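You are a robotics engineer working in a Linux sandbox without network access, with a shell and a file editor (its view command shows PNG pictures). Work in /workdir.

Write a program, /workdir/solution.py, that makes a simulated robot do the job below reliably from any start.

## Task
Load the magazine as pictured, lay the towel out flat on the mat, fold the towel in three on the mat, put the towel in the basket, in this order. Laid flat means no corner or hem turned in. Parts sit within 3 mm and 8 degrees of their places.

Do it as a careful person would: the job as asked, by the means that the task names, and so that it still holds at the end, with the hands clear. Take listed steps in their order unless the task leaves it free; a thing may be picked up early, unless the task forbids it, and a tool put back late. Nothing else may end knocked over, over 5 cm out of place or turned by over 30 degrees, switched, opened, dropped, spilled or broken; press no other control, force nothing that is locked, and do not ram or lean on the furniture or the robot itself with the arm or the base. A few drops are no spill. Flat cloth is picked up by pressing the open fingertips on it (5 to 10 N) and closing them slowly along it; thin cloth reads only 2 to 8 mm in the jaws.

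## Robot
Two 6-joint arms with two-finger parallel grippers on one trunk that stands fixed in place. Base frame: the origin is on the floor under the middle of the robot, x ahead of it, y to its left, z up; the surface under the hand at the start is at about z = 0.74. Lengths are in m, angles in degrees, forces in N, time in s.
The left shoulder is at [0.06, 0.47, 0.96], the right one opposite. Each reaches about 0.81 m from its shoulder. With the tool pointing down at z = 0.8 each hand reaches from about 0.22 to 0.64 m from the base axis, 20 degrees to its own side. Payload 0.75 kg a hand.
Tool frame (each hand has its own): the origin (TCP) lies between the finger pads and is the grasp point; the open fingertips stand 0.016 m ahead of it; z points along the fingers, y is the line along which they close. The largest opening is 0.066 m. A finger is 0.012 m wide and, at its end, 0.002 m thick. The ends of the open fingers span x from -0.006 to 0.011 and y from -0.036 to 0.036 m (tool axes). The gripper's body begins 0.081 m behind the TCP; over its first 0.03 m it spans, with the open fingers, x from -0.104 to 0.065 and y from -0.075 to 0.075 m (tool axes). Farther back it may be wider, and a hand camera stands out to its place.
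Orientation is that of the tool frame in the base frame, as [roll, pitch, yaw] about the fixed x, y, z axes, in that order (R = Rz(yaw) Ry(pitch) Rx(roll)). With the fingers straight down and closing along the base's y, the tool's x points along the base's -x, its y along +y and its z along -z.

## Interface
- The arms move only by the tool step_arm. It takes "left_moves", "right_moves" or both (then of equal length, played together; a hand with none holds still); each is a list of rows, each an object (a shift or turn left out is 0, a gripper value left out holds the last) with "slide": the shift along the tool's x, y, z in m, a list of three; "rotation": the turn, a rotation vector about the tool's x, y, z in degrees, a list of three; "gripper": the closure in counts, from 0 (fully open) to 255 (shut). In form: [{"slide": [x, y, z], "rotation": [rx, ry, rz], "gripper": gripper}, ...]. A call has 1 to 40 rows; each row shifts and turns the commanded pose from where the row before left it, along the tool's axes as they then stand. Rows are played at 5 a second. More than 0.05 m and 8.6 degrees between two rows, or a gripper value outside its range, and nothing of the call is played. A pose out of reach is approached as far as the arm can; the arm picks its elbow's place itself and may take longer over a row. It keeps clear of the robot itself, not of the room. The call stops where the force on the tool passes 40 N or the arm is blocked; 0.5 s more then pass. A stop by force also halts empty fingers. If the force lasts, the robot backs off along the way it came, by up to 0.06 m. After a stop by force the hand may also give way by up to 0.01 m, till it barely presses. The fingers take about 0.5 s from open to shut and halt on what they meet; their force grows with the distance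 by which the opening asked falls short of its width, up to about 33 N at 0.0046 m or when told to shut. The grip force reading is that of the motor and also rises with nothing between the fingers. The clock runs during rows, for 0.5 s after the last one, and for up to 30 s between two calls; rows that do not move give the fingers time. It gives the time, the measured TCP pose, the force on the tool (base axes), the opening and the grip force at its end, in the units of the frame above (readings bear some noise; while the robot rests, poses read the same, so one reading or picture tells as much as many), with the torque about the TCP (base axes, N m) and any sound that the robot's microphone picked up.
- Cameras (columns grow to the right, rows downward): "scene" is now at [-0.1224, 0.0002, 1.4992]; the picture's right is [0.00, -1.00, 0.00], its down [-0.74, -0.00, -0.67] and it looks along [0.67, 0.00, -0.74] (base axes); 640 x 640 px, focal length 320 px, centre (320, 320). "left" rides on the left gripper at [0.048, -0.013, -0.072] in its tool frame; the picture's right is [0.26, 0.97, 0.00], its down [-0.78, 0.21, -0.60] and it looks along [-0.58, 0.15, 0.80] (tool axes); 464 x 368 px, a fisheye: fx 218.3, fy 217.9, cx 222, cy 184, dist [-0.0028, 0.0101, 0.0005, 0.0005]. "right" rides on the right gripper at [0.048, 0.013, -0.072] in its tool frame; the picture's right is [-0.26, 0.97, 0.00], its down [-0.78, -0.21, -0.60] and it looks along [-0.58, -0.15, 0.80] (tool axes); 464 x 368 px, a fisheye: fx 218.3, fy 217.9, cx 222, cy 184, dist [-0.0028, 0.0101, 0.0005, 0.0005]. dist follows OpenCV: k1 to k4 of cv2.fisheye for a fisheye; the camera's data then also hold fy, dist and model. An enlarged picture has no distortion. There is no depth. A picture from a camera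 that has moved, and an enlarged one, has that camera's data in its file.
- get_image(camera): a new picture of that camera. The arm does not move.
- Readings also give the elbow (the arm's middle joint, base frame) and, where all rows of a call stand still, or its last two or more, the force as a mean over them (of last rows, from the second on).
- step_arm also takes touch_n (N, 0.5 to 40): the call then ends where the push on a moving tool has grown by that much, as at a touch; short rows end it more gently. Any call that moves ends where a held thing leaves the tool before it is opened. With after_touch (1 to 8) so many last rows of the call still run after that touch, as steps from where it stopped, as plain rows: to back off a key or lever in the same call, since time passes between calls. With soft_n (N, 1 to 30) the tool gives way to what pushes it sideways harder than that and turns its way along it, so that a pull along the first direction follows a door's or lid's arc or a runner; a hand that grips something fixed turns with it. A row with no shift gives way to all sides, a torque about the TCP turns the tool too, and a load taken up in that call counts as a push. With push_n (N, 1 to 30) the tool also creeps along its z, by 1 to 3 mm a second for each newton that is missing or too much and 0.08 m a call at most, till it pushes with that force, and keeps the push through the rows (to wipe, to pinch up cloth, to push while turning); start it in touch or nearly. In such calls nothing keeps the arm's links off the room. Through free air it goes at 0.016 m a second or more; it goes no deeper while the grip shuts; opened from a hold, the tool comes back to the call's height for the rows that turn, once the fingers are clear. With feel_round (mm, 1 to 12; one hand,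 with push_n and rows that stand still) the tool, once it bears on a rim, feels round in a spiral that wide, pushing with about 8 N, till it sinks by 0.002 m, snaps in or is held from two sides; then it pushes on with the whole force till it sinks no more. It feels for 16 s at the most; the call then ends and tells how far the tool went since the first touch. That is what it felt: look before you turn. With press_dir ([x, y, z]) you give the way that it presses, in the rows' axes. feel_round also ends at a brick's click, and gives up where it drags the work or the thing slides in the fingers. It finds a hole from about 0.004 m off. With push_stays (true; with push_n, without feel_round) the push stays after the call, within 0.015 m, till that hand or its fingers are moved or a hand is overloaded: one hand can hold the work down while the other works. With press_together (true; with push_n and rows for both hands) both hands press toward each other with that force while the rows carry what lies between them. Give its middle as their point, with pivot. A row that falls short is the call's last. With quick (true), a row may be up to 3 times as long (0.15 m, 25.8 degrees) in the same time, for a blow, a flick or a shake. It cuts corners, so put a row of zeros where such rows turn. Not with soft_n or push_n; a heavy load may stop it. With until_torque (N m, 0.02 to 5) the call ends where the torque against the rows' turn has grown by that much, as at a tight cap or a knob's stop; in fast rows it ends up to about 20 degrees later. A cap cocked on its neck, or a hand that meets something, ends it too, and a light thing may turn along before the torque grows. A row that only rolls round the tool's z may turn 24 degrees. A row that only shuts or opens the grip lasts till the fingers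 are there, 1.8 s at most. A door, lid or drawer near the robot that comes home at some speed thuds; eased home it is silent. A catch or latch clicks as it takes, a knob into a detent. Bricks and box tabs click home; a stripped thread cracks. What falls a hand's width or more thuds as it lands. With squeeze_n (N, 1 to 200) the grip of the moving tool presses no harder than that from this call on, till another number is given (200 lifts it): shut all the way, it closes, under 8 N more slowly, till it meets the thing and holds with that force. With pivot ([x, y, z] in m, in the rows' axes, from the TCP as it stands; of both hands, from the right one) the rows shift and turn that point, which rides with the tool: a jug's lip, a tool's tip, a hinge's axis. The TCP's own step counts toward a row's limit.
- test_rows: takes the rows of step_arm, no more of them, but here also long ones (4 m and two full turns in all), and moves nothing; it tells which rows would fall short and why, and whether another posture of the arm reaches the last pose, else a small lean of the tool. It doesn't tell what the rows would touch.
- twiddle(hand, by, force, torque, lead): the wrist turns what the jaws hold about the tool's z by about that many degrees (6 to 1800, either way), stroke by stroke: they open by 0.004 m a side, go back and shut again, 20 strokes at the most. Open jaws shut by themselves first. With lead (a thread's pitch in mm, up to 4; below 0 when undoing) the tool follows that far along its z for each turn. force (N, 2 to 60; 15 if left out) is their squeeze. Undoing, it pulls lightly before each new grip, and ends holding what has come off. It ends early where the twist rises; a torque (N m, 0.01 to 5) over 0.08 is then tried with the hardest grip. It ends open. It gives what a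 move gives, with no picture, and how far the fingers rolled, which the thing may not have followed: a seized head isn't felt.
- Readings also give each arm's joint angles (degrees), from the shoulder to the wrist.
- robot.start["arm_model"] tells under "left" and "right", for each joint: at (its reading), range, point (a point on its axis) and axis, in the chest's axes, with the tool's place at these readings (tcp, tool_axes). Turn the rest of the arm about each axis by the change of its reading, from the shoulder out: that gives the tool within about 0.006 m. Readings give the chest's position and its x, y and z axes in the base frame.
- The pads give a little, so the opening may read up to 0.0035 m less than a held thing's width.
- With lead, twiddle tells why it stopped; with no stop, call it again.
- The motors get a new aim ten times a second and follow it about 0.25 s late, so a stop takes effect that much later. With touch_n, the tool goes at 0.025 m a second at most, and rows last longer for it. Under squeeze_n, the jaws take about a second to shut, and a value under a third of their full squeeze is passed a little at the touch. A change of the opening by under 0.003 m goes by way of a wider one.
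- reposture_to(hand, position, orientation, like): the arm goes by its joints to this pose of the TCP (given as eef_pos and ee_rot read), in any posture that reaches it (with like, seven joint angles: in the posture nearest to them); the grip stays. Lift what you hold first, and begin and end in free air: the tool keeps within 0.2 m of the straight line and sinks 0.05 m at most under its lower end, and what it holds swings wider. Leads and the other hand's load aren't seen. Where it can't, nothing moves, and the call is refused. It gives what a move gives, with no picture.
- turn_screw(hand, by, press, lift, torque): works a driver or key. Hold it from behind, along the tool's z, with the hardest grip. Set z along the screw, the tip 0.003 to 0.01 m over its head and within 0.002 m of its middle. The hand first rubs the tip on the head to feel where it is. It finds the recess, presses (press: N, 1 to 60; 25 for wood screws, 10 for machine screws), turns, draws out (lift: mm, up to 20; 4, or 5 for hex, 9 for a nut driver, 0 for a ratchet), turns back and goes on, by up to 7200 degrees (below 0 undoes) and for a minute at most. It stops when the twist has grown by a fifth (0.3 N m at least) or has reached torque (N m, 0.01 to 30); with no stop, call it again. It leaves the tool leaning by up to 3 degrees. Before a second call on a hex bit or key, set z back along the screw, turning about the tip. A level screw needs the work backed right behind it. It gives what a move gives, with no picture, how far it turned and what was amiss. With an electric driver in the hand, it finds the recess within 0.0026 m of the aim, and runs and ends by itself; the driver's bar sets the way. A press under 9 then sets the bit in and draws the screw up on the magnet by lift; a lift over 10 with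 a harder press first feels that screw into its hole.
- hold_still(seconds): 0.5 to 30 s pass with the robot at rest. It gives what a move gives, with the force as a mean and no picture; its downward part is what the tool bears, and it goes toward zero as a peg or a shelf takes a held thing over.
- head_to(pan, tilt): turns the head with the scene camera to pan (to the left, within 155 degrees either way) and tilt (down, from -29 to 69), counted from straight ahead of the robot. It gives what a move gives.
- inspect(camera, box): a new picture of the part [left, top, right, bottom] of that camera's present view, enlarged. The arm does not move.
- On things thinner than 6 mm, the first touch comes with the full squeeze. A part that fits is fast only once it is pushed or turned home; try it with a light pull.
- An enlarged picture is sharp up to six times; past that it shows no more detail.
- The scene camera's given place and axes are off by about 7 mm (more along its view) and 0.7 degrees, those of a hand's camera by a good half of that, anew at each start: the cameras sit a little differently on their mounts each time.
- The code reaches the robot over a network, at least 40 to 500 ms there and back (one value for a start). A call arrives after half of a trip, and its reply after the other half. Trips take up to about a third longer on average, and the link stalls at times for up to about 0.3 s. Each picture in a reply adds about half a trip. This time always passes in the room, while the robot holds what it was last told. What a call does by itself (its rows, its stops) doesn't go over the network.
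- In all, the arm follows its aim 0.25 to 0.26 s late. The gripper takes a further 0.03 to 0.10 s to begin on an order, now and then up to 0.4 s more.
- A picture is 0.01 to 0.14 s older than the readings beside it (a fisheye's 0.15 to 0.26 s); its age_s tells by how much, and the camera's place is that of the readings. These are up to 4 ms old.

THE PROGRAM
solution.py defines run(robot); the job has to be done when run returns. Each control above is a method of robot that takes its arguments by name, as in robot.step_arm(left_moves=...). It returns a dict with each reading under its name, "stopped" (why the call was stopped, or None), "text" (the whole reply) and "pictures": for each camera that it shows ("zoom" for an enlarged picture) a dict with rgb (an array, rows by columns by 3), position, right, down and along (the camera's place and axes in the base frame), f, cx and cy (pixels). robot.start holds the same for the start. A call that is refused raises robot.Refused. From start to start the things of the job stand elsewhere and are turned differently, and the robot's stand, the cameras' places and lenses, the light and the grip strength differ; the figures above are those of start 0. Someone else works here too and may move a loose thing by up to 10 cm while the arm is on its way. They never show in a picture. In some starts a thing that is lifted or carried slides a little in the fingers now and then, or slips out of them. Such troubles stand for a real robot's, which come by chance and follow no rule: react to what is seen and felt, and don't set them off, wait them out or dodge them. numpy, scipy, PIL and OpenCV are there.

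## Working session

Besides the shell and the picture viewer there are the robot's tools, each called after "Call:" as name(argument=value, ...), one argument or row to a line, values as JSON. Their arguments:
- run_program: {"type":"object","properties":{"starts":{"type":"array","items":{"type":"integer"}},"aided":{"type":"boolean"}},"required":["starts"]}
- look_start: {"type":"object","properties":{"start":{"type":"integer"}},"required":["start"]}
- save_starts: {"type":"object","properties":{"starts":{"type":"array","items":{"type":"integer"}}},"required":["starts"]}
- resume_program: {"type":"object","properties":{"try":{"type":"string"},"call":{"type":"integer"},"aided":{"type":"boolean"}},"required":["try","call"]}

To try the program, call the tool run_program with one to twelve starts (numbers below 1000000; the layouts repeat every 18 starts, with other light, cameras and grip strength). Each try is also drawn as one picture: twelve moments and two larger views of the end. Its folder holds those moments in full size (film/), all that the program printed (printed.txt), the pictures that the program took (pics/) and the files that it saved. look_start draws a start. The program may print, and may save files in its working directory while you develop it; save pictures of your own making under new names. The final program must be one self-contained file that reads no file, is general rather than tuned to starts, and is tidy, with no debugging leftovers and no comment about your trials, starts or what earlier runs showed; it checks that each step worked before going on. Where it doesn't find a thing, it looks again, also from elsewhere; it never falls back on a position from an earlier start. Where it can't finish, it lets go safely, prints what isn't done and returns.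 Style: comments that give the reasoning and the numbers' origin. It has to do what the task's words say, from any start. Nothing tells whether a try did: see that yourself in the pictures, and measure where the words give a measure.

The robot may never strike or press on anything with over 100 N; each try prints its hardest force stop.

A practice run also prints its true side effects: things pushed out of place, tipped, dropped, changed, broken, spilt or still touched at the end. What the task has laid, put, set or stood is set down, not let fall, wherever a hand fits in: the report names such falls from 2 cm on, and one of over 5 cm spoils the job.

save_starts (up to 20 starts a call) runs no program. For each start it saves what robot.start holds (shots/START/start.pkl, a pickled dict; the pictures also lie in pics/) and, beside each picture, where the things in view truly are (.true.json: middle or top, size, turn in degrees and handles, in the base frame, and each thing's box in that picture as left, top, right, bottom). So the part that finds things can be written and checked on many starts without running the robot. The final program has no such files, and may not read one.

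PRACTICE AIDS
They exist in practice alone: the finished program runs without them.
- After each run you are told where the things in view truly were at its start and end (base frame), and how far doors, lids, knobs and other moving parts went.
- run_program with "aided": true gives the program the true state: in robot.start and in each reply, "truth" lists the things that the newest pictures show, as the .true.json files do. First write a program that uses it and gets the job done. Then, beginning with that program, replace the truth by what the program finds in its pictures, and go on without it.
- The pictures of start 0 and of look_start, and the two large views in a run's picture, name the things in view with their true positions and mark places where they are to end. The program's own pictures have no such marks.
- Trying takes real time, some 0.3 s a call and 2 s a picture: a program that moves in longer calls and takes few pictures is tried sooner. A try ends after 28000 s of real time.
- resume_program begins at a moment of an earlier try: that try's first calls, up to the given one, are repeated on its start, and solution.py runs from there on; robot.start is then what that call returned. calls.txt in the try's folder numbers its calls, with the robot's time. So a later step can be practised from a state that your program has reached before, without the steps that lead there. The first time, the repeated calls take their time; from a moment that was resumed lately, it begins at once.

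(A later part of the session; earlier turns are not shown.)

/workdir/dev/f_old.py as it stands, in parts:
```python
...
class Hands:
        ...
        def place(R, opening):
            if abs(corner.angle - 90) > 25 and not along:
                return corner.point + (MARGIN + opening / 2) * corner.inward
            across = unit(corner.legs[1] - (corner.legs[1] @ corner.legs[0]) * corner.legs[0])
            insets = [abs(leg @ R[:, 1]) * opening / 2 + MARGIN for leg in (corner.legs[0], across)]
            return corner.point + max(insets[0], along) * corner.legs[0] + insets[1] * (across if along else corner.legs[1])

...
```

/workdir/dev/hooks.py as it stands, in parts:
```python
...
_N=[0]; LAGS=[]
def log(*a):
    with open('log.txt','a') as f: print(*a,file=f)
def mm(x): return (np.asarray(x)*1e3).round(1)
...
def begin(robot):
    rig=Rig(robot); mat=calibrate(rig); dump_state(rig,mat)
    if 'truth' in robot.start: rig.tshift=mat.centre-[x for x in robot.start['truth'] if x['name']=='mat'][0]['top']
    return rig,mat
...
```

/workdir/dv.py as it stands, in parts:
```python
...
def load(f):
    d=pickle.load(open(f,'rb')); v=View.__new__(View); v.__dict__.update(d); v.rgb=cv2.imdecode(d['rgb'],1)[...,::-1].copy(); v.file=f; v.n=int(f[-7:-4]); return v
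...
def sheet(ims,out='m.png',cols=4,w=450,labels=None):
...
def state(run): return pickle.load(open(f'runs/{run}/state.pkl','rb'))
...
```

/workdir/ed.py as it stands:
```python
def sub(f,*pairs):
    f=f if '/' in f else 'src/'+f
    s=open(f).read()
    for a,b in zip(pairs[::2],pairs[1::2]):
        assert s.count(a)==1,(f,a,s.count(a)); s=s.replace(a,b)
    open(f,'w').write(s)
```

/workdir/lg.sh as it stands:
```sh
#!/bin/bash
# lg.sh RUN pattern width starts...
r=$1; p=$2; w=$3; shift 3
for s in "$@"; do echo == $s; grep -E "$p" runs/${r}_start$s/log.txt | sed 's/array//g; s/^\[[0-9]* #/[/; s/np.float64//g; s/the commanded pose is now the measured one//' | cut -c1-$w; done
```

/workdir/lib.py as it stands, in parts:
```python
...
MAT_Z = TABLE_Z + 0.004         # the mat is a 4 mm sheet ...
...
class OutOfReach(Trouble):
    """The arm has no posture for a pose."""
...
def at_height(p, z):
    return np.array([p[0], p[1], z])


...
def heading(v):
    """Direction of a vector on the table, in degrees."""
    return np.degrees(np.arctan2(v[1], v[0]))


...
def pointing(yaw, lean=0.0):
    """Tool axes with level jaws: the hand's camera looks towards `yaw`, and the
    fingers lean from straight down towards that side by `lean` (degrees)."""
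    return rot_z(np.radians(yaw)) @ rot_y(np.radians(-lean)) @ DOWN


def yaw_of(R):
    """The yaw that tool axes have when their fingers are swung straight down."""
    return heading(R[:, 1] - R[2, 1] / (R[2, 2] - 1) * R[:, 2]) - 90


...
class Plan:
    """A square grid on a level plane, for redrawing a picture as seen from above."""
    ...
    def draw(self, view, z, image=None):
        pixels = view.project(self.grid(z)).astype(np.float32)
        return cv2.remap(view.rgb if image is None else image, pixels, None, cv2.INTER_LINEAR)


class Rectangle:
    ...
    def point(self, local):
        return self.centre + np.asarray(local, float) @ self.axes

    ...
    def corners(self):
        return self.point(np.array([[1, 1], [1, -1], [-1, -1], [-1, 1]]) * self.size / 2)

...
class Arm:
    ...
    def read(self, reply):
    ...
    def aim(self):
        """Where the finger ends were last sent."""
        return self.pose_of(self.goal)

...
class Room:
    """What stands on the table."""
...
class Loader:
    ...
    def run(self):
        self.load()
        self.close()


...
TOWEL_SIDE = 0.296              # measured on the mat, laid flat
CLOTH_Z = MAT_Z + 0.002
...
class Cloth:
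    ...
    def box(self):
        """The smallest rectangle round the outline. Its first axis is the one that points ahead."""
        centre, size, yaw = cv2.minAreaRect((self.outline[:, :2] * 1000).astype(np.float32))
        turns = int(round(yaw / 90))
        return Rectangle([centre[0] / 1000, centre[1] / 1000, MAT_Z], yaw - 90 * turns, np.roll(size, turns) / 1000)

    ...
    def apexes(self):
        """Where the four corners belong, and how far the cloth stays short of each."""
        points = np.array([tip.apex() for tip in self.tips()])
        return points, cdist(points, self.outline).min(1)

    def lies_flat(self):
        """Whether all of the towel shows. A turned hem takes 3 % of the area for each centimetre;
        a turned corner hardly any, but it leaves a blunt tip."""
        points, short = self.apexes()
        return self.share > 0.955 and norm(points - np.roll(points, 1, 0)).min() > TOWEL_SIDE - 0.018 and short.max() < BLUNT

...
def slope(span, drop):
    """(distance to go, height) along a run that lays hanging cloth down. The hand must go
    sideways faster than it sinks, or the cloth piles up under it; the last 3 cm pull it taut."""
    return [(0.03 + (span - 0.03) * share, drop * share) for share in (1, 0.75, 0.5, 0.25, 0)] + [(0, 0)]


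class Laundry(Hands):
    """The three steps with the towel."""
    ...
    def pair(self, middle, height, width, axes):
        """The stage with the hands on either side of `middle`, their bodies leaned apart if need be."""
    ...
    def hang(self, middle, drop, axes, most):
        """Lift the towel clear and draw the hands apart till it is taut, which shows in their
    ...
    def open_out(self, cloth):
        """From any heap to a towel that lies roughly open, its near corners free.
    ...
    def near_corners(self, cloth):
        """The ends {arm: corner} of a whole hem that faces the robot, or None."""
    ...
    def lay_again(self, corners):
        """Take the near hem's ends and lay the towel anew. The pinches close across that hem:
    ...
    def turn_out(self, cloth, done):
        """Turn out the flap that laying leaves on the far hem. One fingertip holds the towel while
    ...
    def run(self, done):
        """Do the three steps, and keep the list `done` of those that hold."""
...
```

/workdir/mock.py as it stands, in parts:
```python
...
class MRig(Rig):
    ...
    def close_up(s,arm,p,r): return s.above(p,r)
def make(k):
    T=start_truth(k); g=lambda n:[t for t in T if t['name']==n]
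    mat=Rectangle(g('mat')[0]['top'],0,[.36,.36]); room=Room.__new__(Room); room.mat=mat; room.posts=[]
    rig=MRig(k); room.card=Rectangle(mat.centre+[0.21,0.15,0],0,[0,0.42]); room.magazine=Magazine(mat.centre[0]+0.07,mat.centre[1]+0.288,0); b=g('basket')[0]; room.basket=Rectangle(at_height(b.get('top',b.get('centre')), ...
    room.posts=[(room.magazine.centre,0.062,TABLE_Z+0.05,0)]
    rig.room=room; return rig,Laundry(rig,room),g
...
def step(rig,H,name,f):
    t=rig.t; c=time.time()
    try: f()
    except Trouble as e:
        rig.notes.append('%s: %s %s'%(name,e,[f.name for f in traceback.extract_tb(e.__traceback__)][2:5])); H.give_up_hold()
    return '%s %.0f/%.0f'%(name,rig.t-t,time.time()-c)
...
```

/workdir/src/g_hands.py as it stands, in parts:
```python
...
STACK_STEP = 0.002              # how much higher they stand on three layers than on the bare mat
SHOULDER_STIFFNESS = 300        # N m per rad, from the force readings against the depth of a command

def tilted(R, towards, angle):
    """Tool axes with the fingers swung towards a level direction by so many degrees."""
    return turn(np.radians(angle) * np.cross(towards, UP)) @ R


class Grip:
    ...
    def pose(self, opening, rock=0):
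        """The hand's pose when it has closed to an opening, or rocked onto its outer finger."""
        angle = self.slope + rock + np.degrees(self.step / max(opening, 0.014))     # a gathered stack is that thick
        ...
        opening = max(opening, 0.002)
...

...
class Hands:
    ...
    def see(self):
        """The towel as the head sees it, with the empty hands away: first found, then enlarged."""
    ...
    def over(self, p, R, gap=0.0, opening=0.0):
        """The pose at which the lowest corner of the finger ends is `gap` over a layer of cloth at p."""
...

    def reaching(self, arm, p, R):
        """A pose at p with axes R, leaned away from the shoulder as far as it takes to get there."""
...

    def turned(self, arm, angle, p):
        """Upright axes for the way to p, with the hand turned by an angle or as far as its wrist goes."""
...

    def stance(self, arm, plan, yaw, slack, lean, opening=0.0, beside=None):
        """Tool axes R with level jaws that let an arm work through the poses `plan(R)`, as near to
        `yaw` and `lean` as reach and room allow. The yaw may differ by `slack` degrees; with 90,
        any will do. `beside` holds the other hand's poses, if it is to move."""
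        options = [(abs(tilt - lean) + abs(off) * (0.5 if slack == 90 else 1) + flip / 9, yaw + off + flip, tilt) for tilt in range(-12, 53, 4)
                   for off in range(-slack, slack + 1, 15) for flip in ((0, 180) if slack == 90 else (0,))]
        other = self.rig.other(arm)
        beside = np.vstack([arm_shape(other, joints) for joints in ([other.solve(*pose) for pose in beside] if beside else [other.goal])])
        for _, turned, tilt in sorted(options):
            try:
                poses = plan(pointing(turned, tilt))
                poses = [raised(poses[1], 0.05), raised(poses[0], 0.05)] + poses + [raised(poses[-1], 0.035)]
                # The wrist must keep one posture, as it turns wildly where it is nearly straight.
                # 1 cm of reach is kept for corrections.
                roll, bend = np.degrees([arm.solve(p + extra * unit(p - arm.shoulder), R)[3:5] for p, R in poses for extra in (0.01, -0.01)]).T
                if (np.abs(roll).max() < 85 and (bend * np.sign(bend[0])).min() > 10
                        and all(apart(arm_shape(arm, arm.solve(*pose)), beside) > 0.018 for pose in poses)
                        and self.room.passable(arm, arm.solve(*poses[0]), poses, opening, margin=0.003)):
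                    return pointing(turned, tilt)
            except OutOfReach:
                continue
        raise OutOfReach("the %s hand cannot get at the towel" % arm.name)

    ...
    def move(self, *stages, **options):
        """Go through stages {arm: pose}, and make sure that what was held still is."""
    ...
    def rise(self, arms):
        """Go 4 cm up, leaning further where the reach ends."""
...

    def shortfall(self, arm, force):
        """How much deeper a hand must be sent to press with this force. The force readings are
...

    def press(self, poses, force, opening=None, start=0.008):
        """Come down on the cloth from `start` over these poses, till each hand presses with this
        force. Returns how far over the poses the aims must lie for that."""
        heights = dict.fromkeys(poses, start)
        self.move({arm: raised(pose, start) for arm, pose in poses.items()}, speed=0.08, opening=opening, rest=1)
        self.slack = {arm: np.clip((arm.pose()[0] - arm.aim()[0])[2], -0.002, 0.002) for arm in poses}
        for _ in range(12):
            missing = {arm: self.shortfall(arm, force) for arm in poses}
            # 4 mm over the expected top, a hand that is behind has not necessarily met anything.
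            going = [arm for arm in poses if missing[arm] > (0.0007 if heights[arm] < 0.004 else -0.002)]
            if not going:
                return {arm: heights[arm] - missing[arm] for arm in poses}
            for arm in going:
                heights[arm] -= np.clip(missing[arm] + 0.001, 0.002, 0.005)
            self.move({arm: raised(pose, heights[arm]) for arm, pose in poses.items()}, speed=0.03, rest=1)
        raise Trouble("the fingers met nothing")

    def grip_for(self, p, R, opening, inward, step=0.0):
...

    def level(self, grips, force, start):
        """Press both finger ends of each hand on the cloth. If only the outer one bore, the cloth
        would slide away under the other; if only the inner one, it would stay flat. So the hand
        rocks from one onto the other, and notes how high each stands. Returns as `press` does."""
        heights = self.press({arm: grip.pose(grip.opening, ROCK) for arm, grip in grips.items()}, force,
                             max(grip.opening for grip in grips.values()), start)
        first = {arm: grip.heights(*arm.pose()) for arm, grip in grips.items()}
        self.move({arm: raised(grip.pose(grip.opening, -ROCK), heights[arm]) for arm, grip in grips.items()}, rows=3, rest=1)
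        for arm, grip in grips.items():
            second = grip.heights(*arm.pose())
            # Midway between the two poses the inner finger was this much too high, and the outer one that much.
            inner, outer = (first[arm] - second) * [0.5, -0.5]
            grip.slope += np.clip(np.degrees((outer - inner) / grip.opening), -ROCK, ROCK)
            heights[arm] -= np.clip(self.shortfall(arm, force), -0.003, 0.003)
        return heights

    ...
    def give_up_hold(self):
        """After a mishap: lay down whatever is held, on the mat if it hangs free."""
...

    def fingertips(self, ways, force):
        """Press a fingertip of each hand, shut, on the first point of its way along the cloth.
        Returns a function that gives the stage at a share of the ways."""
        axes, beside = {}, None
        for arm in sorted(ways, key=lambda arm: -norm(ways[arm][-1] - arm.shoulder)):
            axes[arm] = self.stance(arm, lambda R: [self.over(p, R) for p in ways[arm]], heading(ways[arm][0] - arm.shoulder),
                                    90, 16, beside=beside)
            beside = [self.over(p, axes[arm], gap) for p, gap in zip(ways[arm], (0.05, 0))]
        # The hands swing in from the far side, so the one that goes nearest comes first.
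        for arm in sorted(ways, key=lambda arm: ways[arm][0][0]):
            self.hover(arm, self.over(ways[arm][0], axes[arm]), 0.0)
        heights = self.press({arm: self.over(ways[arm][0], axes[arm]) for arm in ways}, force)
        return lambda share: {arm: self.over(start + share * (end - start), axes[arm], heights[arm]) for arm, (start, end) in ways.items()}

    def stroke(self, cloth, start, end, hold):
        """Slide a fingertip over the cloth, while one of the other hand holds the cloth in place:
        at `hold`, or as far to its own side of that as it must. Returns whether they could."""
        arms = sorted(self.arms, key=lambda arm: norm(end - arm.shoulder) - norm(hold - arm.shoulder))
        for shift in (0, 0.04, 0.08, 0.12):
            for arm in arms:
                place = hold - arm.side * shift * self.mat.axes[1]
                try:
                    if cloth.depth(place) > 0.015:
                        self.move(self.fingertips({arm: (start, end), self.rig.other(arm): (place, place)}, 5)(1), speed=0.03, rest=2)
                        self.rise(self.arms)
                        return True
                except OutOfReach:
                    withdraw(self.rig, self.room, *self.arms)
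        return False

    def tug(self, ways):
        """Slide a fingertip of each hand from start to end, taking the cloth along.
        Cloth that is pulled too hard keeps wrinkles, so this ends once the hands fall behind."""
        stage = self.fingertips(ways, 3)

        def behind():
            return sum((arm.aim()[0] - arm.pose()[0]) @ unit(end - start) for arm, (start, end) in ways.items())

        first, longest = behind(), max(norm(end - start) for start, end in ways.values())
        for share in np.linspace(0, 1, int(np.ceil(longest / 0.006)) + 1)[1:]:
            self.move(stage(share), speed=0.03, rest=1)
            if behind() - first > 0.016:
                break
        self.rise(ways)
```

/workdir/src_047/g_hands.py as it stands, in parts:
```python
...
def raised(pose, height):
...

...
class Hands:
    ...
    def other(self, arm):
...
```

```bash
cd /workdir && ./lg.sh 049 "STEP|TROUBLE|see |POSTURE|stopped.*force" 190 30 27 26 32 | sed 's/ see area//' | awk '{ if ($0 ~ / d[-0-9]/) print substr($0,1,60); else print}' | head -190
```

```text
== 30
[239 v59] 0.32 box [ 457.3 -404.4] [222.4 173.1] -37 (394,-3
[239 v59] STEP open_out
[256 v62] 0.57 box [ 477.6 -201.9] [292.9 263.3] -36 (490,-3
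[293 v67] 0.60 box [627.3 -57. ] [297.2 298.1] 44 (418,-54) 
[321 v71] 0.88 box [541.7 -62.4] [281.5 299.4] -3 (659,81) 94° 84/210 | (674,-216) 81° 39/187 | (402,-203) 91° 209/237 | (410,91) 89° 233/215 short [2. 4. 2. 3.] flat False out 8
[321 v71] STEP turn_out
[338 v73] 0.90 box [568.9 -61.7] [326.6 288.9] -2 (658,76) 100° 56/247 | (725,-211) 76° 314/50 | (414,-197) 91° 62/314 | (412,85) 90° 247/183 short [ 7. 14.  6.  2.] flat False out 
[338 v73] STEP turn_out
[338 v73] STEP lay_again
[377 v78] 0.89 box [532.4 -72. ] [276.8 299. ] -0 (656,74) 86° 137/259 | (669,-220) 82° 278/199 | (395,-218) 88° 48/276 | (400,76) 91° 258/228 short [4. 3. 2. 0.] flat False out -7
[377 v78] STEP turn_out
[394 v80] 0.74 box [573.9 -89.4] [257.7 298. ] 10 (651,64) 88° 74/82 | (707,-217) 79° 82/58 | (470,-217) 88° 62/221 | (427,35) 91° 157/135 short [ 1.  2. 14.  0.] flat False out -19
[394 v80] STEP lay_again
[434 v85] 0.89 box [533.9 -72.5] [275.7 300. ] 0 (656,77) 87° 139/255 | (671,-220) 84° 277/149 | (398,-218) 89° 295/276 | (401,73) 91° 258/287 short [2. 2. 2. 3.] flat False out -7
[434 v85] STEP turn_out
[451 v87] 0.92 box [559.6 -68.8] [319.8 292.3] 1 (653,72) 92° 79/133 | (721,-210) 79° 312/62 | (412,-215) 90° 83/312 | (401,71) 90° 241/192 short [4. 8. 3. 3.] flat False out -9
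[451 v87] STEP turn_out
[451 v87] STEP lay_again
[489 v92] 0.88 box [537.7 -72. ] [276.9 300. ] 0 (656,73) 87° 152/254 | (675,-219) 82° 35/168 | (403,-220) 90° 246/239 | (403,76) 90° 254/192 short [4. 4. 0. 2.] flat False out -7
[489 v92] STEP turn_out
[506 v94] 0.92 box [553.5 -71.2] [305.6 298.6] 1 (645,71) 102° 73/233 | (703,-213) 94° 300/59 | (408,-221) 90° 234/297 | (404,73) 90° 241/245 short [ 4. 13.  0.  2.] flat False out 
[506 v94] STEP turn_out
[506 v94] STEP lay_again
[544 v99] 0.89 box [534.6 -71.5] [274.  298.9] 0 (657,78) 87° 76/226 | (671,-218) 87° 271/106 | (401,-217) 90° 206/271 | (402,73) 90° 261/290 short [4. 3. 3. 2.] flat False out -6
[544 v99] STEP turn_out
[561 v101] 0.92 box [564.9 -71.3] [319.2 291.7] 2 (657,73) 92° 68/238 | (728,-211) 81° 309/65 | (422,-216) 91° 52/309 | (405,65) 91° 249/184 short [1. 6. 3. 3.] flat False out -10
[561 v101] STEP turn_out
[561 v101] STEP lay_again
[600 v106] 0.88 box [533.2 -76.5] [276.9 299.6] 1 (652,75) 87° 75/258 | (671,-219) 92° 30/90 | (405,-225) 90° 54/237 | (397,69) 92° 260/183 short [5. 7. 1. 0.] flat False out -9
[600 v106] STEP turn_out
[617 v108] 0.92 box [551.  -74.4] [305.9 296.6] 3 (641,69) 102° 77/209 | (706,-210) 96° 299/59 | (411,-229) 88° 46/297 | (398,65) 90° 243/242 short [ 3. 12.  0.  1.] flat False out 
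[617 v108] STEP turn_out
[617 v108] STEP lay_again
[656 v113] 0.89 box [529. -74.] [274. 298.] 0 (655,70) 85° 80/259 | (665,-221) 90° 273/122 | (393,-220) 89° 220/274 | (397,72) 87° 263/75 short [3. 2. 2. 2.] flat False out -7
[656 v113] STEP turn_out
[673 v115] 0.99 box [552.1 -73.3] [310.2 294. ] 2 (695,74) 85° 124/88 | (702,-204) 93° 119/32 | (407,-223) 92° 209/226 | (397,65) 88° 267/74 short [2. 2. 2. 2.] flat True out -10
[673 v115] STEP fold
[697 v118] 0.36 box [458.3 -78.8] [111.3 304.1] 2 (414,-228)
[698 v119] STEP stow
[724 v124] 0.30 box [ 688. -506.] [ 96.  307.8] 1 (647,-660)
== 27
[247 v61] 0.30 box [ 397.2 -441.8] [183.5 194.7] 14 (297,-36
[247 v61] STEP open_out
[263 v64] 0.32 box [ 419.  -157.4] [127.7 359. ] 17 (421,-34
[289 v68] 0.55 box [467.5 -15.9] [232. 373.] -0 (351,-16) 91
[316 v72] 0.86 box [460.9 -25.7] [268.4 297.6] 1 (591,124) 88° 94/265 | (589,-167) 98° 37/36 | (343,-163) 123° 161/29 | (326,116) 78° 268/39 short [ 3. 16. 12.  1.] flat False out -
[316 v72] STEP turn_out
[332 v74] 0.97 box [485.2 -26.7] [306.  293.6] 2 (621,122) 91° 153/283 | (631,-168) 91° 82/91 | (345,-163) 121° 129/29 | (330,110) 77° 134/38 short [ 0.  0. 13.  0.] flat False out 
[332 v74] STEP turn_out
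[332 v74] STEP iron
[348 v76] 0.96 box [478.1 -33.2] [298.4 298.7] 2 (621,117) 90° 245/176 | (618,-176) 97° 175/99 | (343,-173) 152° 4/36 | (327,97) 78° 169/40 short [ 1.  1. 20.  1.] flat False out -2
[348 v76] STEP turn_out
[364 v78] 0.97 box [480.4 -33.7] [298.8 298.4] 3 (620,117) 89° 170/206 | (636,-174) 83° 74/4 | (351,-179) 118° 48/34 | (327,97) 78° 162/39 short [ 1.  3. 14.  1.] flat False out -22
[364 v78] STEP turn_out
[364 v78] STEP iron
[364 v78] STEP smooth
[382 v80] 0.97 box [479.9 -33.4] [300.1 297. ] 3 (620,117) 89° 163/166 | (637,-173) 87° 117/134 | (342,-175) 117° 91/30 | (328,98) 77° 158/39 short [ 2.  3. 16.  1.] flat False out 
[382 v80] STEP turn_out
[382 v80] STEP iron
[382 v80] STEP smooth
[400 v82] 0.97 box [481.8 -35.2] [300.5 296.1] 2 (625,115) 88° 169/237 | (636,-172) 88° 143/147 | (341,-175) 118° 96/30 | (329,100) 85° 239/47 short [ 2.  2. 16.  0.] flat False out
[400 v82] STEP turn_out
[400 v82] STEP iron
[400 v82] STEP lay_again
[449 v88] 0.90 box [463.3 -36.6] [274.8 297.6] -1 (594,106) 91° 114/266 | (589,-187) 97° 168/84 | (325,-182) 89° 298/259 | (330,113) 89° 267/276 short [2. 1. 1. 1.] flat False out -
[449 v88] STEP turn_out
[465 v90] 0.99 box [483.5 -37.1] [303.  294.2] -1 (636,105) 67° 43/301 | (625,-175) 100° 39/50 | (329,-180) 90° 293/282 | (335,108) 90° 303/293 short [1. 6. 1. 1.] flat True out -21
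[465 v90] STEP fold
[489 v93] 0.35 box [386.9 -34.8] [104.8 300.8] -2 (329,-179)
[490 v94] STEP stow
[515 v99] 0.30 box [ 771.8 -410.8] [113.6 302.7] -13 (684,-5
== 26
[243 v67] 0.38 box [ 348.2 -497.6] [195.  230.2] 39 (330,-36
[243 v67] STEP open_out
[271 v71] 0.51 box [ 395.7 -225.8] [207.7 329.3] 23 (369,-41
[296 v75] 0.50 box [ 438.2 -101.8] [198.7 363.8] -1 (338,-11
[324 v79] 0.88 box [ 411.9 -104. ] [274.6 297. ] 1 (544,39) 34° 100/37 | (549,-249) 77° 33/90 | (282,-253) 90° 205/239 | (276,41) 88° 258/286 short [0. 0. 0. 2.] flat False out -20
[324 v79] STEP turn_out
[340 v81] 0.87 box [ 423.1 -105.8] [272.3 296.4] 0 (556,38) 26° 68/36 | (553,-252) 79° 93/83 | (289,-247) 88° 82/236 | (288,36) 89° 266/131 short [1140.    1.    2.    2.] flat Fals
[340 v81] STEP turn_out
[356 v83] 0.98 box [ 444.7 -102.1] [308.4 291.7] 2 (583,40) 95° 39/229 | (592,-233) 69° 218/28 | (302,-251) 91° 87/286 | (287,35) 89° 297/191 short [2. 0. 2. 2.] flat False out -11
[356 v83] STEP turn_out
[356 v83] STEP iron
[356 v83] STEP smooth
[375 v85] 0.99 box [ 443.1 -104.7] [305.3 299.3] 3 (581,49) 91° 42/298 | (593,-244) 89° 228/61 | (302,-252) 91° 86/262 | (288,36) 90° 269/194 short [1. 0. 1. 2.] flat True out -12
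[375 v85] STEP fold
[399 v88] 0.35 box [ 344.3 -107.2] [106.5 299.8] 4 (301,-251
[400 v89] STEP stow
[425 v94] 0.32 box [ 749.1 -459.3] [116.8 309. ] 8 (746,-615
== 32
POSTURE left [ -49.   21.  131.  108.    2. -112.] [-50.  21. 131.  84.   3. -89.]
[303 v81] 0.30 box [ 345.6 -517. ] [211.2 173.3] -9 (259,-41
[303 v81] STEP open_out
[319 v84] 0.44 box [ 356.6 -219.9] [144.6 397.6] -4 (363,-41
[343 v88] 0.48 box [407.9 -91. ] [227.4 377.1] -1 (475,-267)
[372 v92] 0.90 box [ 382.  -112.5] [269.6 302.3] 0 (514,35) 90° 278/269 | (516,-261) 85° 173/164 | (251,-254) 91° 242/241 | (247,36) 82° 270/50 short [2. 0. 2. 1.] flat False out -1
[372 v92] STEP turn_out
[388 v94] 0.95 box [ 401.6 -110.7] [305.2 292.9] -0 (513,29) 98° 49/190 | (550,-254) 90° 297/126 | (254,-252) 91° 251/293 | (250,33) 80° 261/43 short [6. 3. 2. 0.] flat False out -1
[388 v94] STEP turn_out
[404 v96] 0.99 box [ 404.1 -110.5] [303.4 293.5] -1 (552,33) 90° 99/300 | (550,-254) 90° 297/51 | (254,-252) 90° 241/294 | (255,35) 81° 303/44 short [0. 4. 2. 0.] flat True out -19
[404 v96] STEP fold
[427 v99] 0.36 box [ 311.4 -109.9] [112.  303.7] 2 (262,-254
[428 v100] STEP stow
[454 v105] 0.29 box [ 702.9 -379.1] [102.  299.8] -19 (607,-
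```

```bash
cd /workdir && ls -la --time-style=+%H:%M dev | awk '{print $6,$7,$5}' | sort | tr '\n' ';'; echo; ls -d src* old* 2>/dev/null; for r in $(ls runs | cut -c1-3 | uniq); do d=$(ls -d runs/${r}_* | head -1); echo -n "$r $(ls -d runs/${r}_* | wc -l) $(stat -c %y $d | cut -c12-16); "; done; ls runs/041_start0 | grep -v '^v' 
```

```text
  ;09:32 e1.py 1525;09:35 e2.py 425;09:38 base.py 3533;09:38 e3.py 1150;09:40 e4.py 1731;09:56 vis0.py 4292;09:57 kin0.py 721;09:58 e5.py 721;10:06 e6.py 1619;10:19 e7.py 1225;10:26 e8.py 2397;10:30 e9.py 2020;11:53 e10.py 1875;12:11 e13.py 702;12:16 e14.py 2524;13:04 e16.py 1612;13:23 e17.py 2307;13:38 e18.py 1180;14:04 e19.py 2256;14:28 f_old.py 13870;14:28 hooks.py 3950;15:08 e20.py 2415;15:47 e22.py 726;15:55 e21.py 75;15:57 pk.py 546;17:15 e23.py 1274;18:38 e24.py 1099;19:56 e25.py 153;20:02 e26.py 475;20:08 e27.py 251;20:59 e28.py 175;20:59 plough.py 614;21:04 st.py 1934;21:13 e29.py 970;22:00 e31.py 1247;22:15 e15.py 183;22:15 tr_mag.py 465;22:18 .. 4096;22:19 . 4096;22:19 topple.py 535;22:19 tr_tow.py 2475;22:19 whole.py 1575;
src
src_034
src_035
src_041
src_047
002 1 09:30; 003 1 09:34; 004 8 09:36; 005 1 09:40; 006 4 09:45; 007 2 10:00; 008 3 10:17; 009 6 10:22; 010 3 10:30; 011 1 10:38; 012 4 11:59; 013 1 12:13; 014 6 12:25; 015 6 12:40; 016 6 12:55; 017 6 13:14; 018 6 13:33; 019 1 13:48; 020 1 14:04; 021 1 14:10; 022 1 15:03; 023 1 15:07; 024 1 15:17; 025 1 15:26; 026 1 15:28; 027 1 15:37; 028 1 15:40; 029 6 15:51; 030 1 15:56; 031 1 16:02; 032 6 16:45; 033 1 17:34; 034 6 18:28; 035 6 19:25; 036 1 19:52; 037 1 19:54; 038 1 19:55; 039 1 20:02; 040 1 20:04; 041 6 20:40; 042 1 20:58; 043 1 21:00; 044 1 21:10; 045 1 21:13; 046 1 21:16; 047 6 21:56; 048 1 22:04; 049 6 22:59; calls.txt
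film
film.png
lags.pkl
log.txt
pics
printed.txt
solution.py
state.pkl
```

```bash
cd /workdir && ./lg.sh 049 "STEP|press|truth" 200 22 | sed -n '/^\[515/,/^\[663/p' | grep -v hanging | head -40; cat > t40.py <<'EOF'
from dv import *
import sys
def tops(run,ns,half=0.22):
    st=state(run); c=st['mat'][0]; P=Plan(c,half,0.001); out=[];lab=[]
    for n in ns:
        v=load(f'runs/{run}/v{n:03d}.pkl'); im=P.draw(v,CLOTH_Z); im=np.transpose(im,(1,0,2))[::-1,::-1]
        out.append(np.clip(im*1.3,0,255).astype(np.uint8)); lab.append(f'{run[4:]} v{n}')
    return out,lab
if __name__=='__main__':
    I=[];L=[]
    for a in sys.argv[1:]:
        r,ns=a.split(':'); i,l=tops(r,[int(x) for x in ns.split(',')]); I+=i;L+=l
    sheet(I,cols=4,w=440,labels=L)
EOF
python3 t40.py 049_start22:100,102,104,109 049_start30:71,73,78,80 049_start20:99,101,122,124
```

```text
[515 v100]  truth [[605, -119, 7], [588, 173, 6], [350, 161, 1], [370, -130, 1]] 0.9
[515 v100] STEP turn_out
[524 v100] press [('l', (-4.9), (6.1), (13.1)), ('r', (-8.4), (9.0), (11.1))]
[532 v102]  truth [[615, -116, 10], [604, 167, 9], [379, 159, 1], [389, -118, 1]] 0.86
[532 v102] STEP turn_out
[541 v102] press [('l', (-4.5), (5.2), (13.7)), ('r', (-8.8), (9.9), (8.6))]
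[549 v104]  truth [[614, -116, 9], [651, 163, 4], [421, 167, 1], [396, -108, 1]] 0.85
[549 v104] STEP turn_out
[549 v104] STEP lay_again
[556 v105] press [('l', (-4.5), (4.9), (13.2))]
[568 v106] press [('r', (-8.7), (9.6), (11.8))]
[589 v109]  truth [[373, -118, 1], [374, 177, 1], [583, 172, 3], [581, -115, 3]] 0.84
[589 v109] STEP turn_out
[598 v109] press [('l', (-4.1), (5.4), (12.5)), ('r', (-8.7), (9.5), (10.6))]
[606 v111]  truth [[379, -109, 1], [403, 168, 1], [634, 163, 3], [577, -104, 3]] 0.83
[606 v111] STEP turn_out
[606 v111] STEP lay_again
[613 v112] press [('l', (-5.8), (5.7), (17.4))]
[625 v113] press [('r', (-8.4), (9.2), (13.3))]
[646 v116]  truth [[608, -117, 8], [587, 173, 5], [350, 160, 1], [372, -130, 1]] 0.9
[646 v116] STEP turn_out
[655 v116] press [('l', (-4.8), (6.1), (11.3)), ('r', (-8.4), (9.0), (10.5))]
[663 v118]  truth [[671, -114, 1], [650, 175, 1], [361, 159, 1], [377, -125, 1]] 0.97
```

View /workdir/m.png

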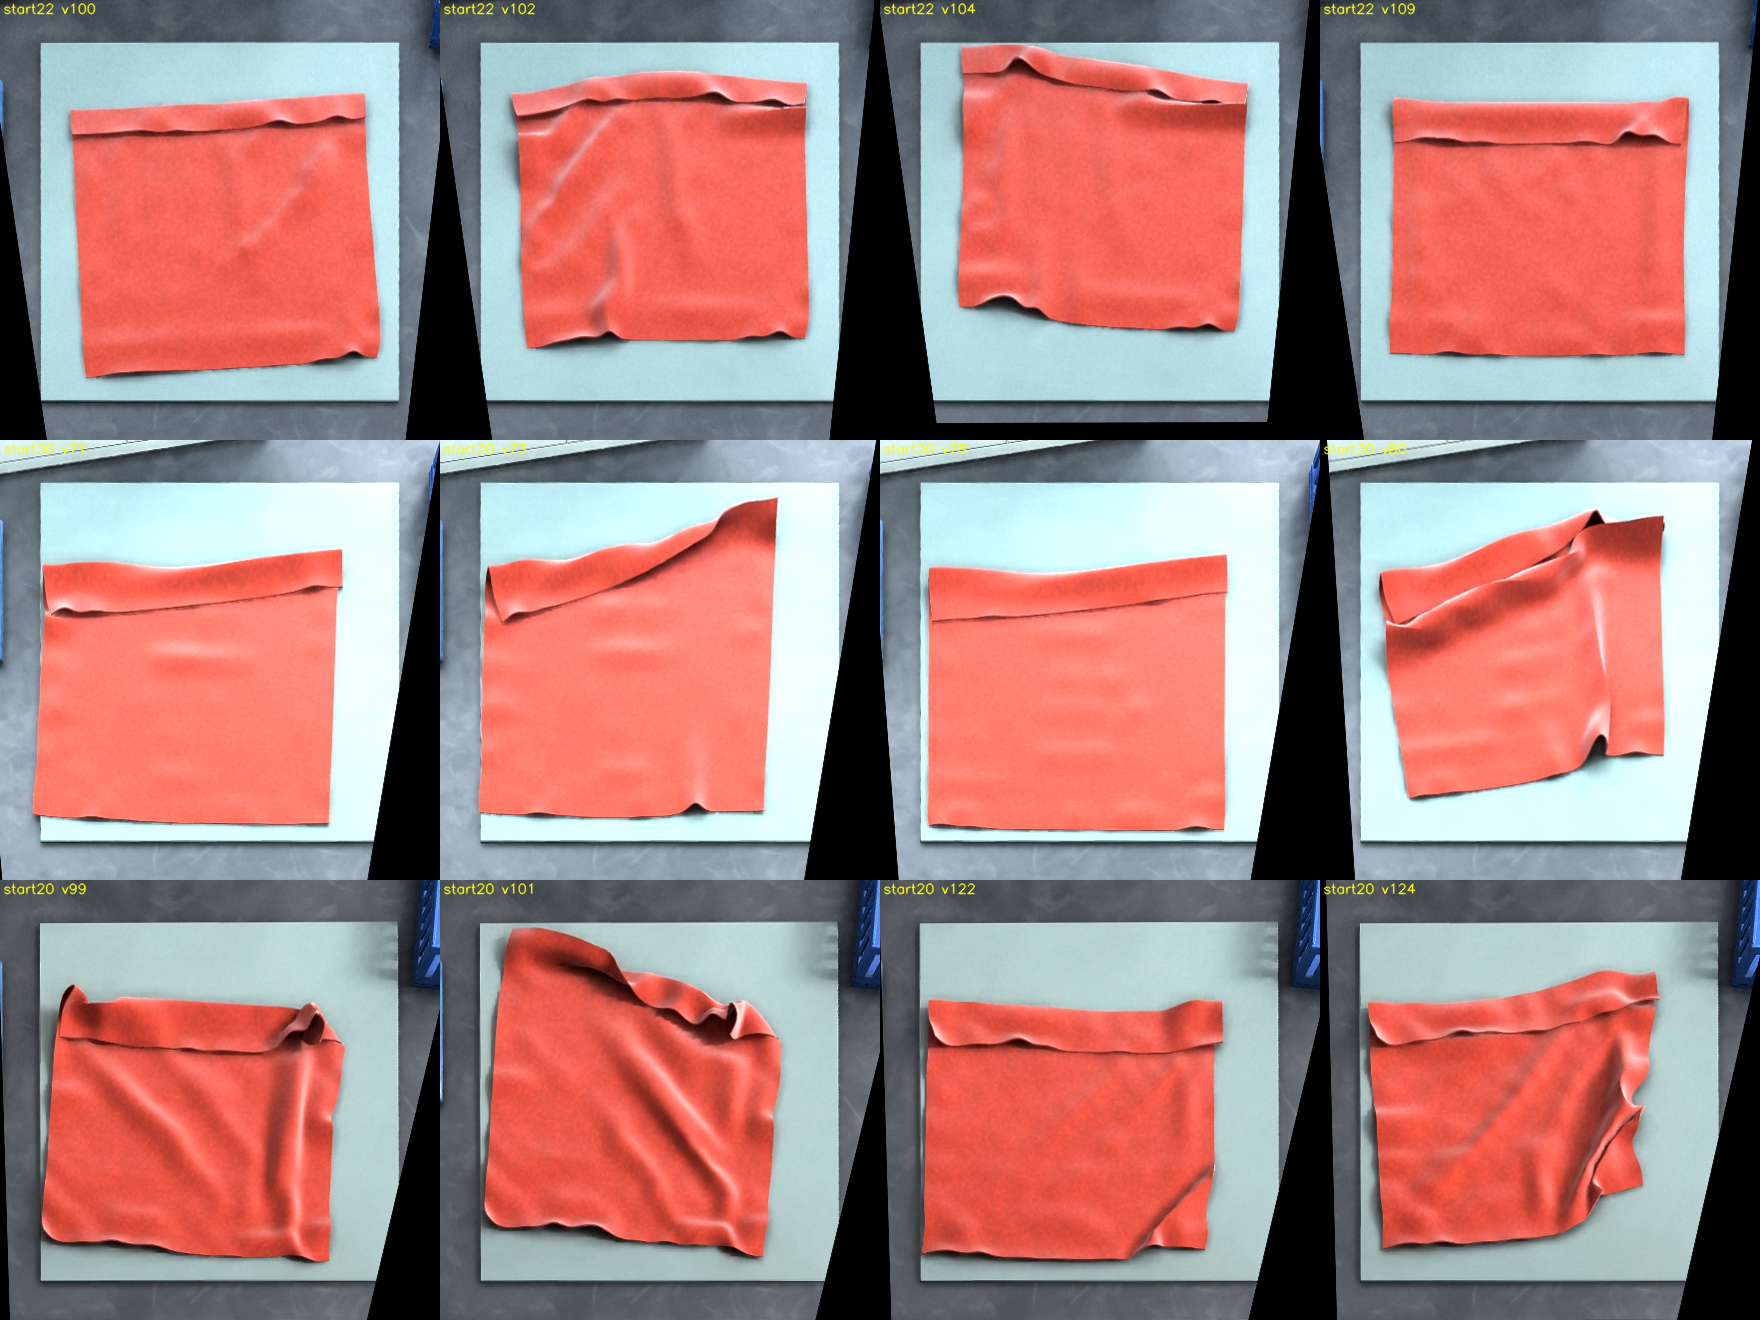

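```bash
cd /workdir && grep -n -i "toward\|towards\|back" dev/f_old.py src_034/h_*.py src_034/f_*.py src_035/h_*.py 2>/dev/null | head -30; cat dev/e23.py dev/e24.py | head -60
```

```text
dev/f_old.py:231:        (way 1) or towards it (-1), till the hands stand on either side of `middle`.
dev/f_old.py:246:                stages = [poses(middle - way * back * ahead, 0.015 + height) for back, height in slope(span, drop)]
src_034/h_laundry.py:19:        # The towel is to lie towards the robot and its middle, where both hands reach it best:
src_034/h_laundry.py:99:        """Lay the hanging towel down, moving away from the robot (way 1) or towards it (-1) till
src_034/h_laundry.py:112:        """Lay what hangs between the hands with its free end towards the robot."""
src_034/h_laundry.py:163:        # Each hand turns its piece of the hem towards the other. Tilted, they have more room.
src_034/f_towel.py:9:TABLE_EDGE = 0.215              # from the mat's middle towards the robot
src_035/h_laundry.py:19:        # The towel is to lie towards the robot and its middle, where both hands reach it best:
src_035/h_laundry.py:108:        """Lay the hanging towel down, moving away from the robot (way 1) or towards it (-1) till
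src_035/h_laundry.py:121:        """Lay what hangs between the hands with its free end towards the robot."""
src_035/h_laundry.py:179:            """The pinch that is played backwards, drawing the pleat out and 6 mm more."""
def trial(H,arm,p,inward,lean,opening,tilt,force,yaw):
    R=pointing(yaw,lean); g=H.grip_for(p+(opening/2+MARGIN)*inward,R,opening,inward); g.tilt=tilt
    H.hover(arm,g.pose(opening),opening)
    h=H.press({arm:g.pose(opening)},force,opening)[arm]
    H.move(*[{arm:raised(g.poses(11)[k],h)} for k in range(1,11)],opening=0.0,rows=1,rest=2)
    w=arm.opening; F=arm.force.copy(); H.rig.close_up(arm,arm.pose()[0],0.05)
    log('TRIAL',arm.name,'lean',lean,'open',opening,'tilt',tilt,'force',force,'h',mm(h),'->',mm(w),F,'v',_N[0])
    H.move(*[{arm:raised(g.poses(6)[k],h)} for k in range(4,-1,-1)],opening=opening,rows=1,rest=1)
    H.rise([arm])
def main(robot):
    rig,mat,room,H=setup(robot); cl=H.see(); b=cl.box()
    for arm in H.arms:
        inward=-arm.side*b.axes[1]
        for k,(tilt,opening,force) in enumerate([(-4,.044,5),(-2,.044,5),(0,.044,5),(2,.044,5),(4,.044,5),(7,.044,5),(2,.034,5),(4,.034,5),(2,.026,5),(2,.044,2)]):
            u=[-0.02,-0.12,0.04,-0.07][k%4]
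            v=b.local(cl.outline); v=v[np.abs(v[:,0]-u)<0.004,1]; v=v.max() if arm.side>0 else v.min()
            try: trial(H,arm,b.point([u,v]),inward,4,opening,tilt,force,b.yaw)
            except Trouble as e: log('TROUBLE',e)
            if k%4==3: cl=H.see()
        cl=H.see()
def main(robot):
    rig,mat=begin(robot); rig.look(); room=Room(rig,mat); H=Laundry(rig,room); last=None; lays=0; done=[]
    for k in range(16):
        try:
            cl=H.see(); cs_=cl.share>0.5 and H.near_corners(cl); log('ROUND',k,'call',rig.robot.n,last,cs_ and [cs(c) for c in cs_.values()])
            if rig.reply['time_s']>620 and last not in ('fold',): return
            if last in ('fold','stow') and cl.share<0.46 and mat.outside(cl.centre)<0: last='stow'; H.stow(cl); H.see(); return
            if last=='stow': return
            if cl.share>0.84 and last in ('lay','smooth'):
                if cl.share<0.97 and len(done)<3 and H.smooth(cl,done): last='smooth'; continue
                if cl.hems()[0].min()>0.278 or lays>=2: last='fold'; H.fold(cl); continue
            if cs_ and not (last=='lay' and cl.share<0.8): last='lay'; done=[]; lays+=1; H.lay_in_place(cs_)
            else: last='open'; H.open_out(cl)
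        except Trouble as e:
            import traceback; log('TROUBLE',repr(e),[f.name for f in traceback.extract_tb(e.__traceback__)][1:]); H.give_up_hold()
```

```bash
cd /workdir && cp -r src src_049 && cat > e.py <<'EOF'
from ed import sub
sub('g_hands.py',
'''    def press(self, poses, force, opening=None, start=0.008):
        """Come down on the cloth from `start` over these poses, till each hand presses with this
        force. Returns how far over the poses the aims must lie for that."""''',
'''    def press(self, poses, forces, opening=None, start=0.008):
        """Come down on the cloth from `start` over these poses, till each hand presses with its
        force. Returns how far over the poses the aims must lie for that."""''',
'''self.shortfall(arm, force) for arm in poses}''','''self.shortfall(arm, forces[arm]) for arm in poses}''',
'''for arm, grip in grips.items()}, force,
                             max(''','''for arm, grip in grips.items()}, dict.fromkeys(grips, force),
                             max(''',
'''    def fingertips(self, ways, force):''','''    def fingertips(self, ways, forces):''',
'''for arm in ways}, force)''','''for arm in ways}, forces)''',
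'''                        self.move(self.fingertips({arm: (start, end), self.rig.other(arm): (place, place)}, 5)(1), speed=0.03, rest=2)
''','''                        other = self.rig.other(arm)
                        stage = self.fingertips({arm: (start, end), other: (place, place)}, {arm: STROKE_FORCE, other: HOLD_FORCE})
                        self.move(stage(1), speed=0.03, rest=2)
''',
'''self.fingertips(ways, 3)''','''self.fingertips(ways, dict.fromkeys(ways, 3))''',
'''SHOULDER_STIFFNESS = 300 ''','''# A stroke away from the robot digs in, as its friction turns the arm down about the shoulder,
# and the same pull lifts the finger that holds the cloth. So their forces must differ widely.
STROKE_FORCE, HOLD_FORCE = 2.5, 14
SHOULDER_STIFFNESS = 300 ''')
EOF
python3 e.py; cat > dev/e32.py <<'EOF'
def lay_back(s,variant):
    most,drop=0.29,0.245
    middle, end = s.place.point([-0.04, 0]), s.place.point([-TOWEL_SIDE / 2 + 0.05, 0])
    angle = heading(s.across) - heading(s.left.aim()[0] - s.right.aim()[0])
    axes = {arm: s.turned(arm, angle, middle + arm.side * 0.13 * s.across) for arm in s.arms}
    width = s.hang(middle, 0.26, axes, most)
    tilt=30*(variant in 'bc')
    for span in (0.29,0.27,0.25,0.23,0.21):
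        try:
            stages = [s.pair(end + left * s.ahead, 0.02 + height, width, {a:tilted(axes[a],-s.ahead,tilt*(height==0)) for a in s.arms}) for left, height in slope(span, drop)]; break
        except OutOfReach: pass
    else: raise OutOfReach('span')
    s.move(stages[0], speed=0.15, rest=4)
    s.move(*stages[1:], speed=0.12)
    log('span',span,'tilts',[int(np.degrees(np.arcsin(-a.aim()[1][0,2]))) for a in s.arms])
    O=0.06; G={}
    for a in s.arms:
        p,R=a.aim(); G[a]=s.grip_for(p-O/2*s.ahead,s.reaching(a,at_height(p,MAT_Z+0.005),pointing(yaw_of(R),4))[1],O,s.ahead); G[a].slope=s.grips[a].slope
    def peek():
        s.rig.close_up(s.right,s.right.pose()[0],0.06)
    if variant=='d':
        s.grips={}
        s.move({a:(a.aim()[0]-0.02*s.ahead,a.aim()[1]) for a in s.arms},opening=O,speed=0.06,rest=2)
    else:
        s.move({a:s.over(*a.aim(),0.003) for a in s.arms},speed=0.05); peek()
        if variant=='c':
            s.grips={}
            s.move({a:(a.aim()[0]+O/2*a.aim()[1][:,1]*np.sign(a.aim()[1][2,1]),a.aim()[1]) for a in s.arms},opening=O,rows=4,rest=2)
        else:
            h=s.press({a:G[a].pose(0) for a in s.arms},dict.fromkeys(s.arms,5),start=0.003)
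            s.grips={}
            s.move(*[{a:raised(G[a].pose(O*k),h[a]) for a in s.arms} for k in np.linspace(0.1,1,10)],opening=O,rows=1,rest=2)
    peek(); s.rise(s.arms)
def main(robot):
    global STROKE_FORCE
    rig,mat=begin(robot); room=Room(rig,mat); H=Laundry(rig,room); k=int(mat.centre[0]*1e4); n=0; laid=False
    lay0,let0=H.lay,H.let_go
    while rig.reply['time_s']<760:
        try:
            cl=H.see(); c=cl.share>(0.7 if laid else 0.5) and H.near_corners(cl); laid=True
            if c: H.lay_again(c)
            else: H.open_out(cl)
            cl=H.see()
            if cl.share<0.8: continue
            k+=1; n+=1; STROKE_FORCE=[2.5,2.5,5][n%3]; done=[]
            for _ in range(2):
                v=_N[0]; s0=cl.share; b0=cl.box()
                if cl.lies_flat() or not H.turn_out(cl,done): break
                cl=H.see(); b=cl.box(); log('RES stroke',STROKE_FORCE,len(done),'v',v,_N[0],'%.2f %.2f'%(s0,cl.share),cl.lies_flat(),'at',mm(done[-1]),'slid',mm(b.centre[0]-b.size[0]/2-b0.centre[0]+b0.size[0]/2))
            c=H.near_corners(cl)
            if not c: continue
            var='abcd'[k%4]
            H.lay=lambda *a:lay_back(H,var); H.let_go=lambda *a:None
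            try: H.lay_again(c)
            finally: H.lay,H.let_go=lay0,let0
            cl=H.see(); log('RES back',var,'v',_N[0],'%.2f'%cl.share,cl.lies_flat(),mm(cl.apexes()[1]).round(),mm(cl.box().size))
        except Trouble as e:
            import traceback; log('TROUBLE',repr(e),[f.name for f in traceback.extract_tb(e.__traceback__)][1:]); H.give_up_hold()
EOF
./build.sh dev/tr_tow.py dev/e32.py; sed -n 1,60p mock.py
```

```text
undefined STATE 2482
import sys,traceback,time
from dv import *
import lib; lib.log=lib.tt=lambda *a:None
class MRig(Rig):
    def __init__(s,k):
        st=pickle.load(open('shots/%d/start.pkl'%k,'rb'))
        class R0: start=st
        Rig.__init__(s,R0); s.head=View(st['pictures']['scene']); s.scene=s.head; s.poly=None; s.t=0; s.minclear=9; s.notes=[]
        for a in s.arms: a.goal=a.solve(*parked(a)); a.joints=a.goal.copy()
    def play(s,steps,persist=False):
        for st in steps:
            for a,(j,o) in st.items():
                p,R=a.pose_of(j)
                if abs(j[4])<np.radians(5) and np.abs(j-a.goal)[3]>0.08: s.notes.append('sing '+a.name[0]+' '+'/'.join([f.name for f in traceback.extract_stack()][-6:-3]))
                a.goal=j; a.joints=j.copy()
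                if o is not None: a.opening=max(o,0.002)
                low=0.006*abs(R[2,0])+(a.opening/2)*abs(R[2,1])
                if p[2]-low<MAT_Z+0.0035:
                    try: a.joints=a.solve(at_height(p,MAT_Z+0.0035+low),R,j)
                    except OutOfReach: pass
                c=s.room.clearance(*a.pose(),a.opening)
                if c<-0.002: s.notes.append('hit %s %s %.0f'%(a.name[0],'/'.join([f.name for f in traceback.extract_stack()][-6:-3]),c*1e3//5*5))
            d=apart(arm_shape(s.left,s.left.goal)[::2],arm_shape(s.right,s.right.goal)[::2])
            if d<0.008: s.notes.append('hands '+[f.name for f in traceback.extract_stack()][-4])
        s.t+=len(steps)*0.2+0.8
    def render(s,v):
        v.rgb=np.full((640,640,3),120,np.uint8); P=np.array(s.poly); P=np.vstack([np.linspace(a,b,20) for a,b in zip(P,np.roll(P,-1,0))])
        cv2.fillPoly(v.rgb,[(v.project(P)*16).astype(np.int32)],(200,60,50),cv2.LINE_AA,4); return v
    def look(s,arm=None): import copy; s.scene=s.render(copy.copy(s.head)); return s.scene
    def above(s,c,half):
        return s.render(View(dict(rgb=np.zeros((2,2,3)),position=at_height(c,MAT_Z+1),right=[0,-1,0],down=[-1,0,0],along=[0,0,-1],f=300/half,cx=320,cy=320)))
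    def look_over(s,c,half): return s.above(c,half)
    def look_at(s,p): return None
    def close_up(s,arm,p,r): return s.above(p,r)
def make(k):
    T=start_truth(k); g=lambda n:[t for t in T if t['name']==n]
    mat=Rectangle(g('mat')[0]['top'],0,[.36,.36]); room=Room.__new__(Room); room.mat=mat; room.posts=[]
    rig=MRig(k); room.card=Rectangle(mat.centre+[0.21,0.15,0],0,[0,0.42]); room.magazine=Magazine(mat.centre[0]+0.07,mat.centre[1]+0.288,0); b=g('basket')[0]; room.basket=Rectangle(at_height(b.get('top',b.get('centre')),TABLE_Z),b['turn'] if 'turn' in b else b['yaw'],BASKET_SIZE)
    room.posts=[(room.magazine.centre,0.062,TABLE_Z+0.05,0)]
    rig.room=room; return rig,Laundry(rig,room),g
def rect(c,yaw,size): return Rectangle(at_height(c,CLOTH_Z),yaw,size).corners()
def step(rig,H,name,f):
    t=rig.t; c=time.time()
    try: f()
    except Trouble as e:
        rig.notes.append('%s: %s %s'%(name,e,[f.name for f in traceback.extract_tb(e.__traceback__)][2:5])); H.give_up_hold()
    return '%s %.0f/%.0f'%(name,rig.t-t,time.time()-c)
if __name__=='__main__':
  for k in map(int,sys.argv[1].split(',')):
    rig,H,g=make(k); out=[]; tw=np.array(np.mean(g('towel')[0]['own_corners'],0)); rng=np.random.default_rng(k)
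    rig.poly=rect(tw,rng.uniform(0,90),[.17,.17]); t0,l0=H.trail,H.lay; n=[0]
    def trail(i):
        t0(i); A=at_height(H.right.aim()[0],CLOTH_Z); d=direction(90+rng.uniform(0,20)); e=np.cross(UP,d); rig.poly=[A-0.02*d,A+0.26*d+0.09*e,A+0.35*d,A+0.26*d-0.09*e]
    def lay_away(*a):
        l0(*a); A,Q=[at_height(x.aim()[0],CLOTH_Z) for x in (H.right,H.left)]; n[0]+=1
        if n[0]==1: rig.poly=[A,Q,(A+Q)/2-[0.225,0,0]]
        else: rig.poly=rect((A+Q)/2-[0.112,0,0],rng.uniform(-5,5),[.272,.296])
    H.trail,H.lay=trail,lay_away
    out.append(step(rig,H,'open',lambda:H.open_out(H.see())))
    out.append(step(rig,H,'place',lambda:H.lay_again(H.near_corners(H.see()))) if n[0]==2 else '')
```

```bash
cd /workdir && cat > t41.py <<'EOF'
from mock import *
import mock,lib
log=print; _N=[0]
exec(open('dev/e32.py').read().split('def main')[0])
for k in (12,2,4,8):
  for var in 'bcd':
    rig,H,g=make(k); rig.poly=H.place.corners(); H.lay=lambda *a:lay_back(H,var); H.let_go=lambda *a:None
    print(k,var,step(rig,H,'back',lambda:H.lay_again(H.near_corners(H.see()))),set(rig.notes))
EOF
python3 t41.py 2>&1 | cut -c1-260
```

```text
span 0.29 tilts [21, 29]
12 b back 60/1 set()
span 0.29 tilts [21, 29]
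12 c back 54/1 set()
span 0.29 tilts [0, 0]
12 d back 53/1 set()
span 0.29 tilts [24, 29]
2 b back 61/1 set()
span 0.29 tilts [24, 29]
2 c back 56/1 set()
span 0.29 tilts [0, 0]
2 d back 54/1 set()
span 0.29 tilts [29, 30]
4 b back 61/1 set()
span 0.29 tilts [29, 30]
4 c back 55/1 set()
span 0.29 tilts [0, 0]
4 d back 54/1 set()
span 0.29 tilts [29, 29]
8 b back 62/1 set()
span 0.29 tilts [29, 29]
8 c back 56/1 set()
span 0.29 tilts [0, 0]
8 d back 54/1 set()
```

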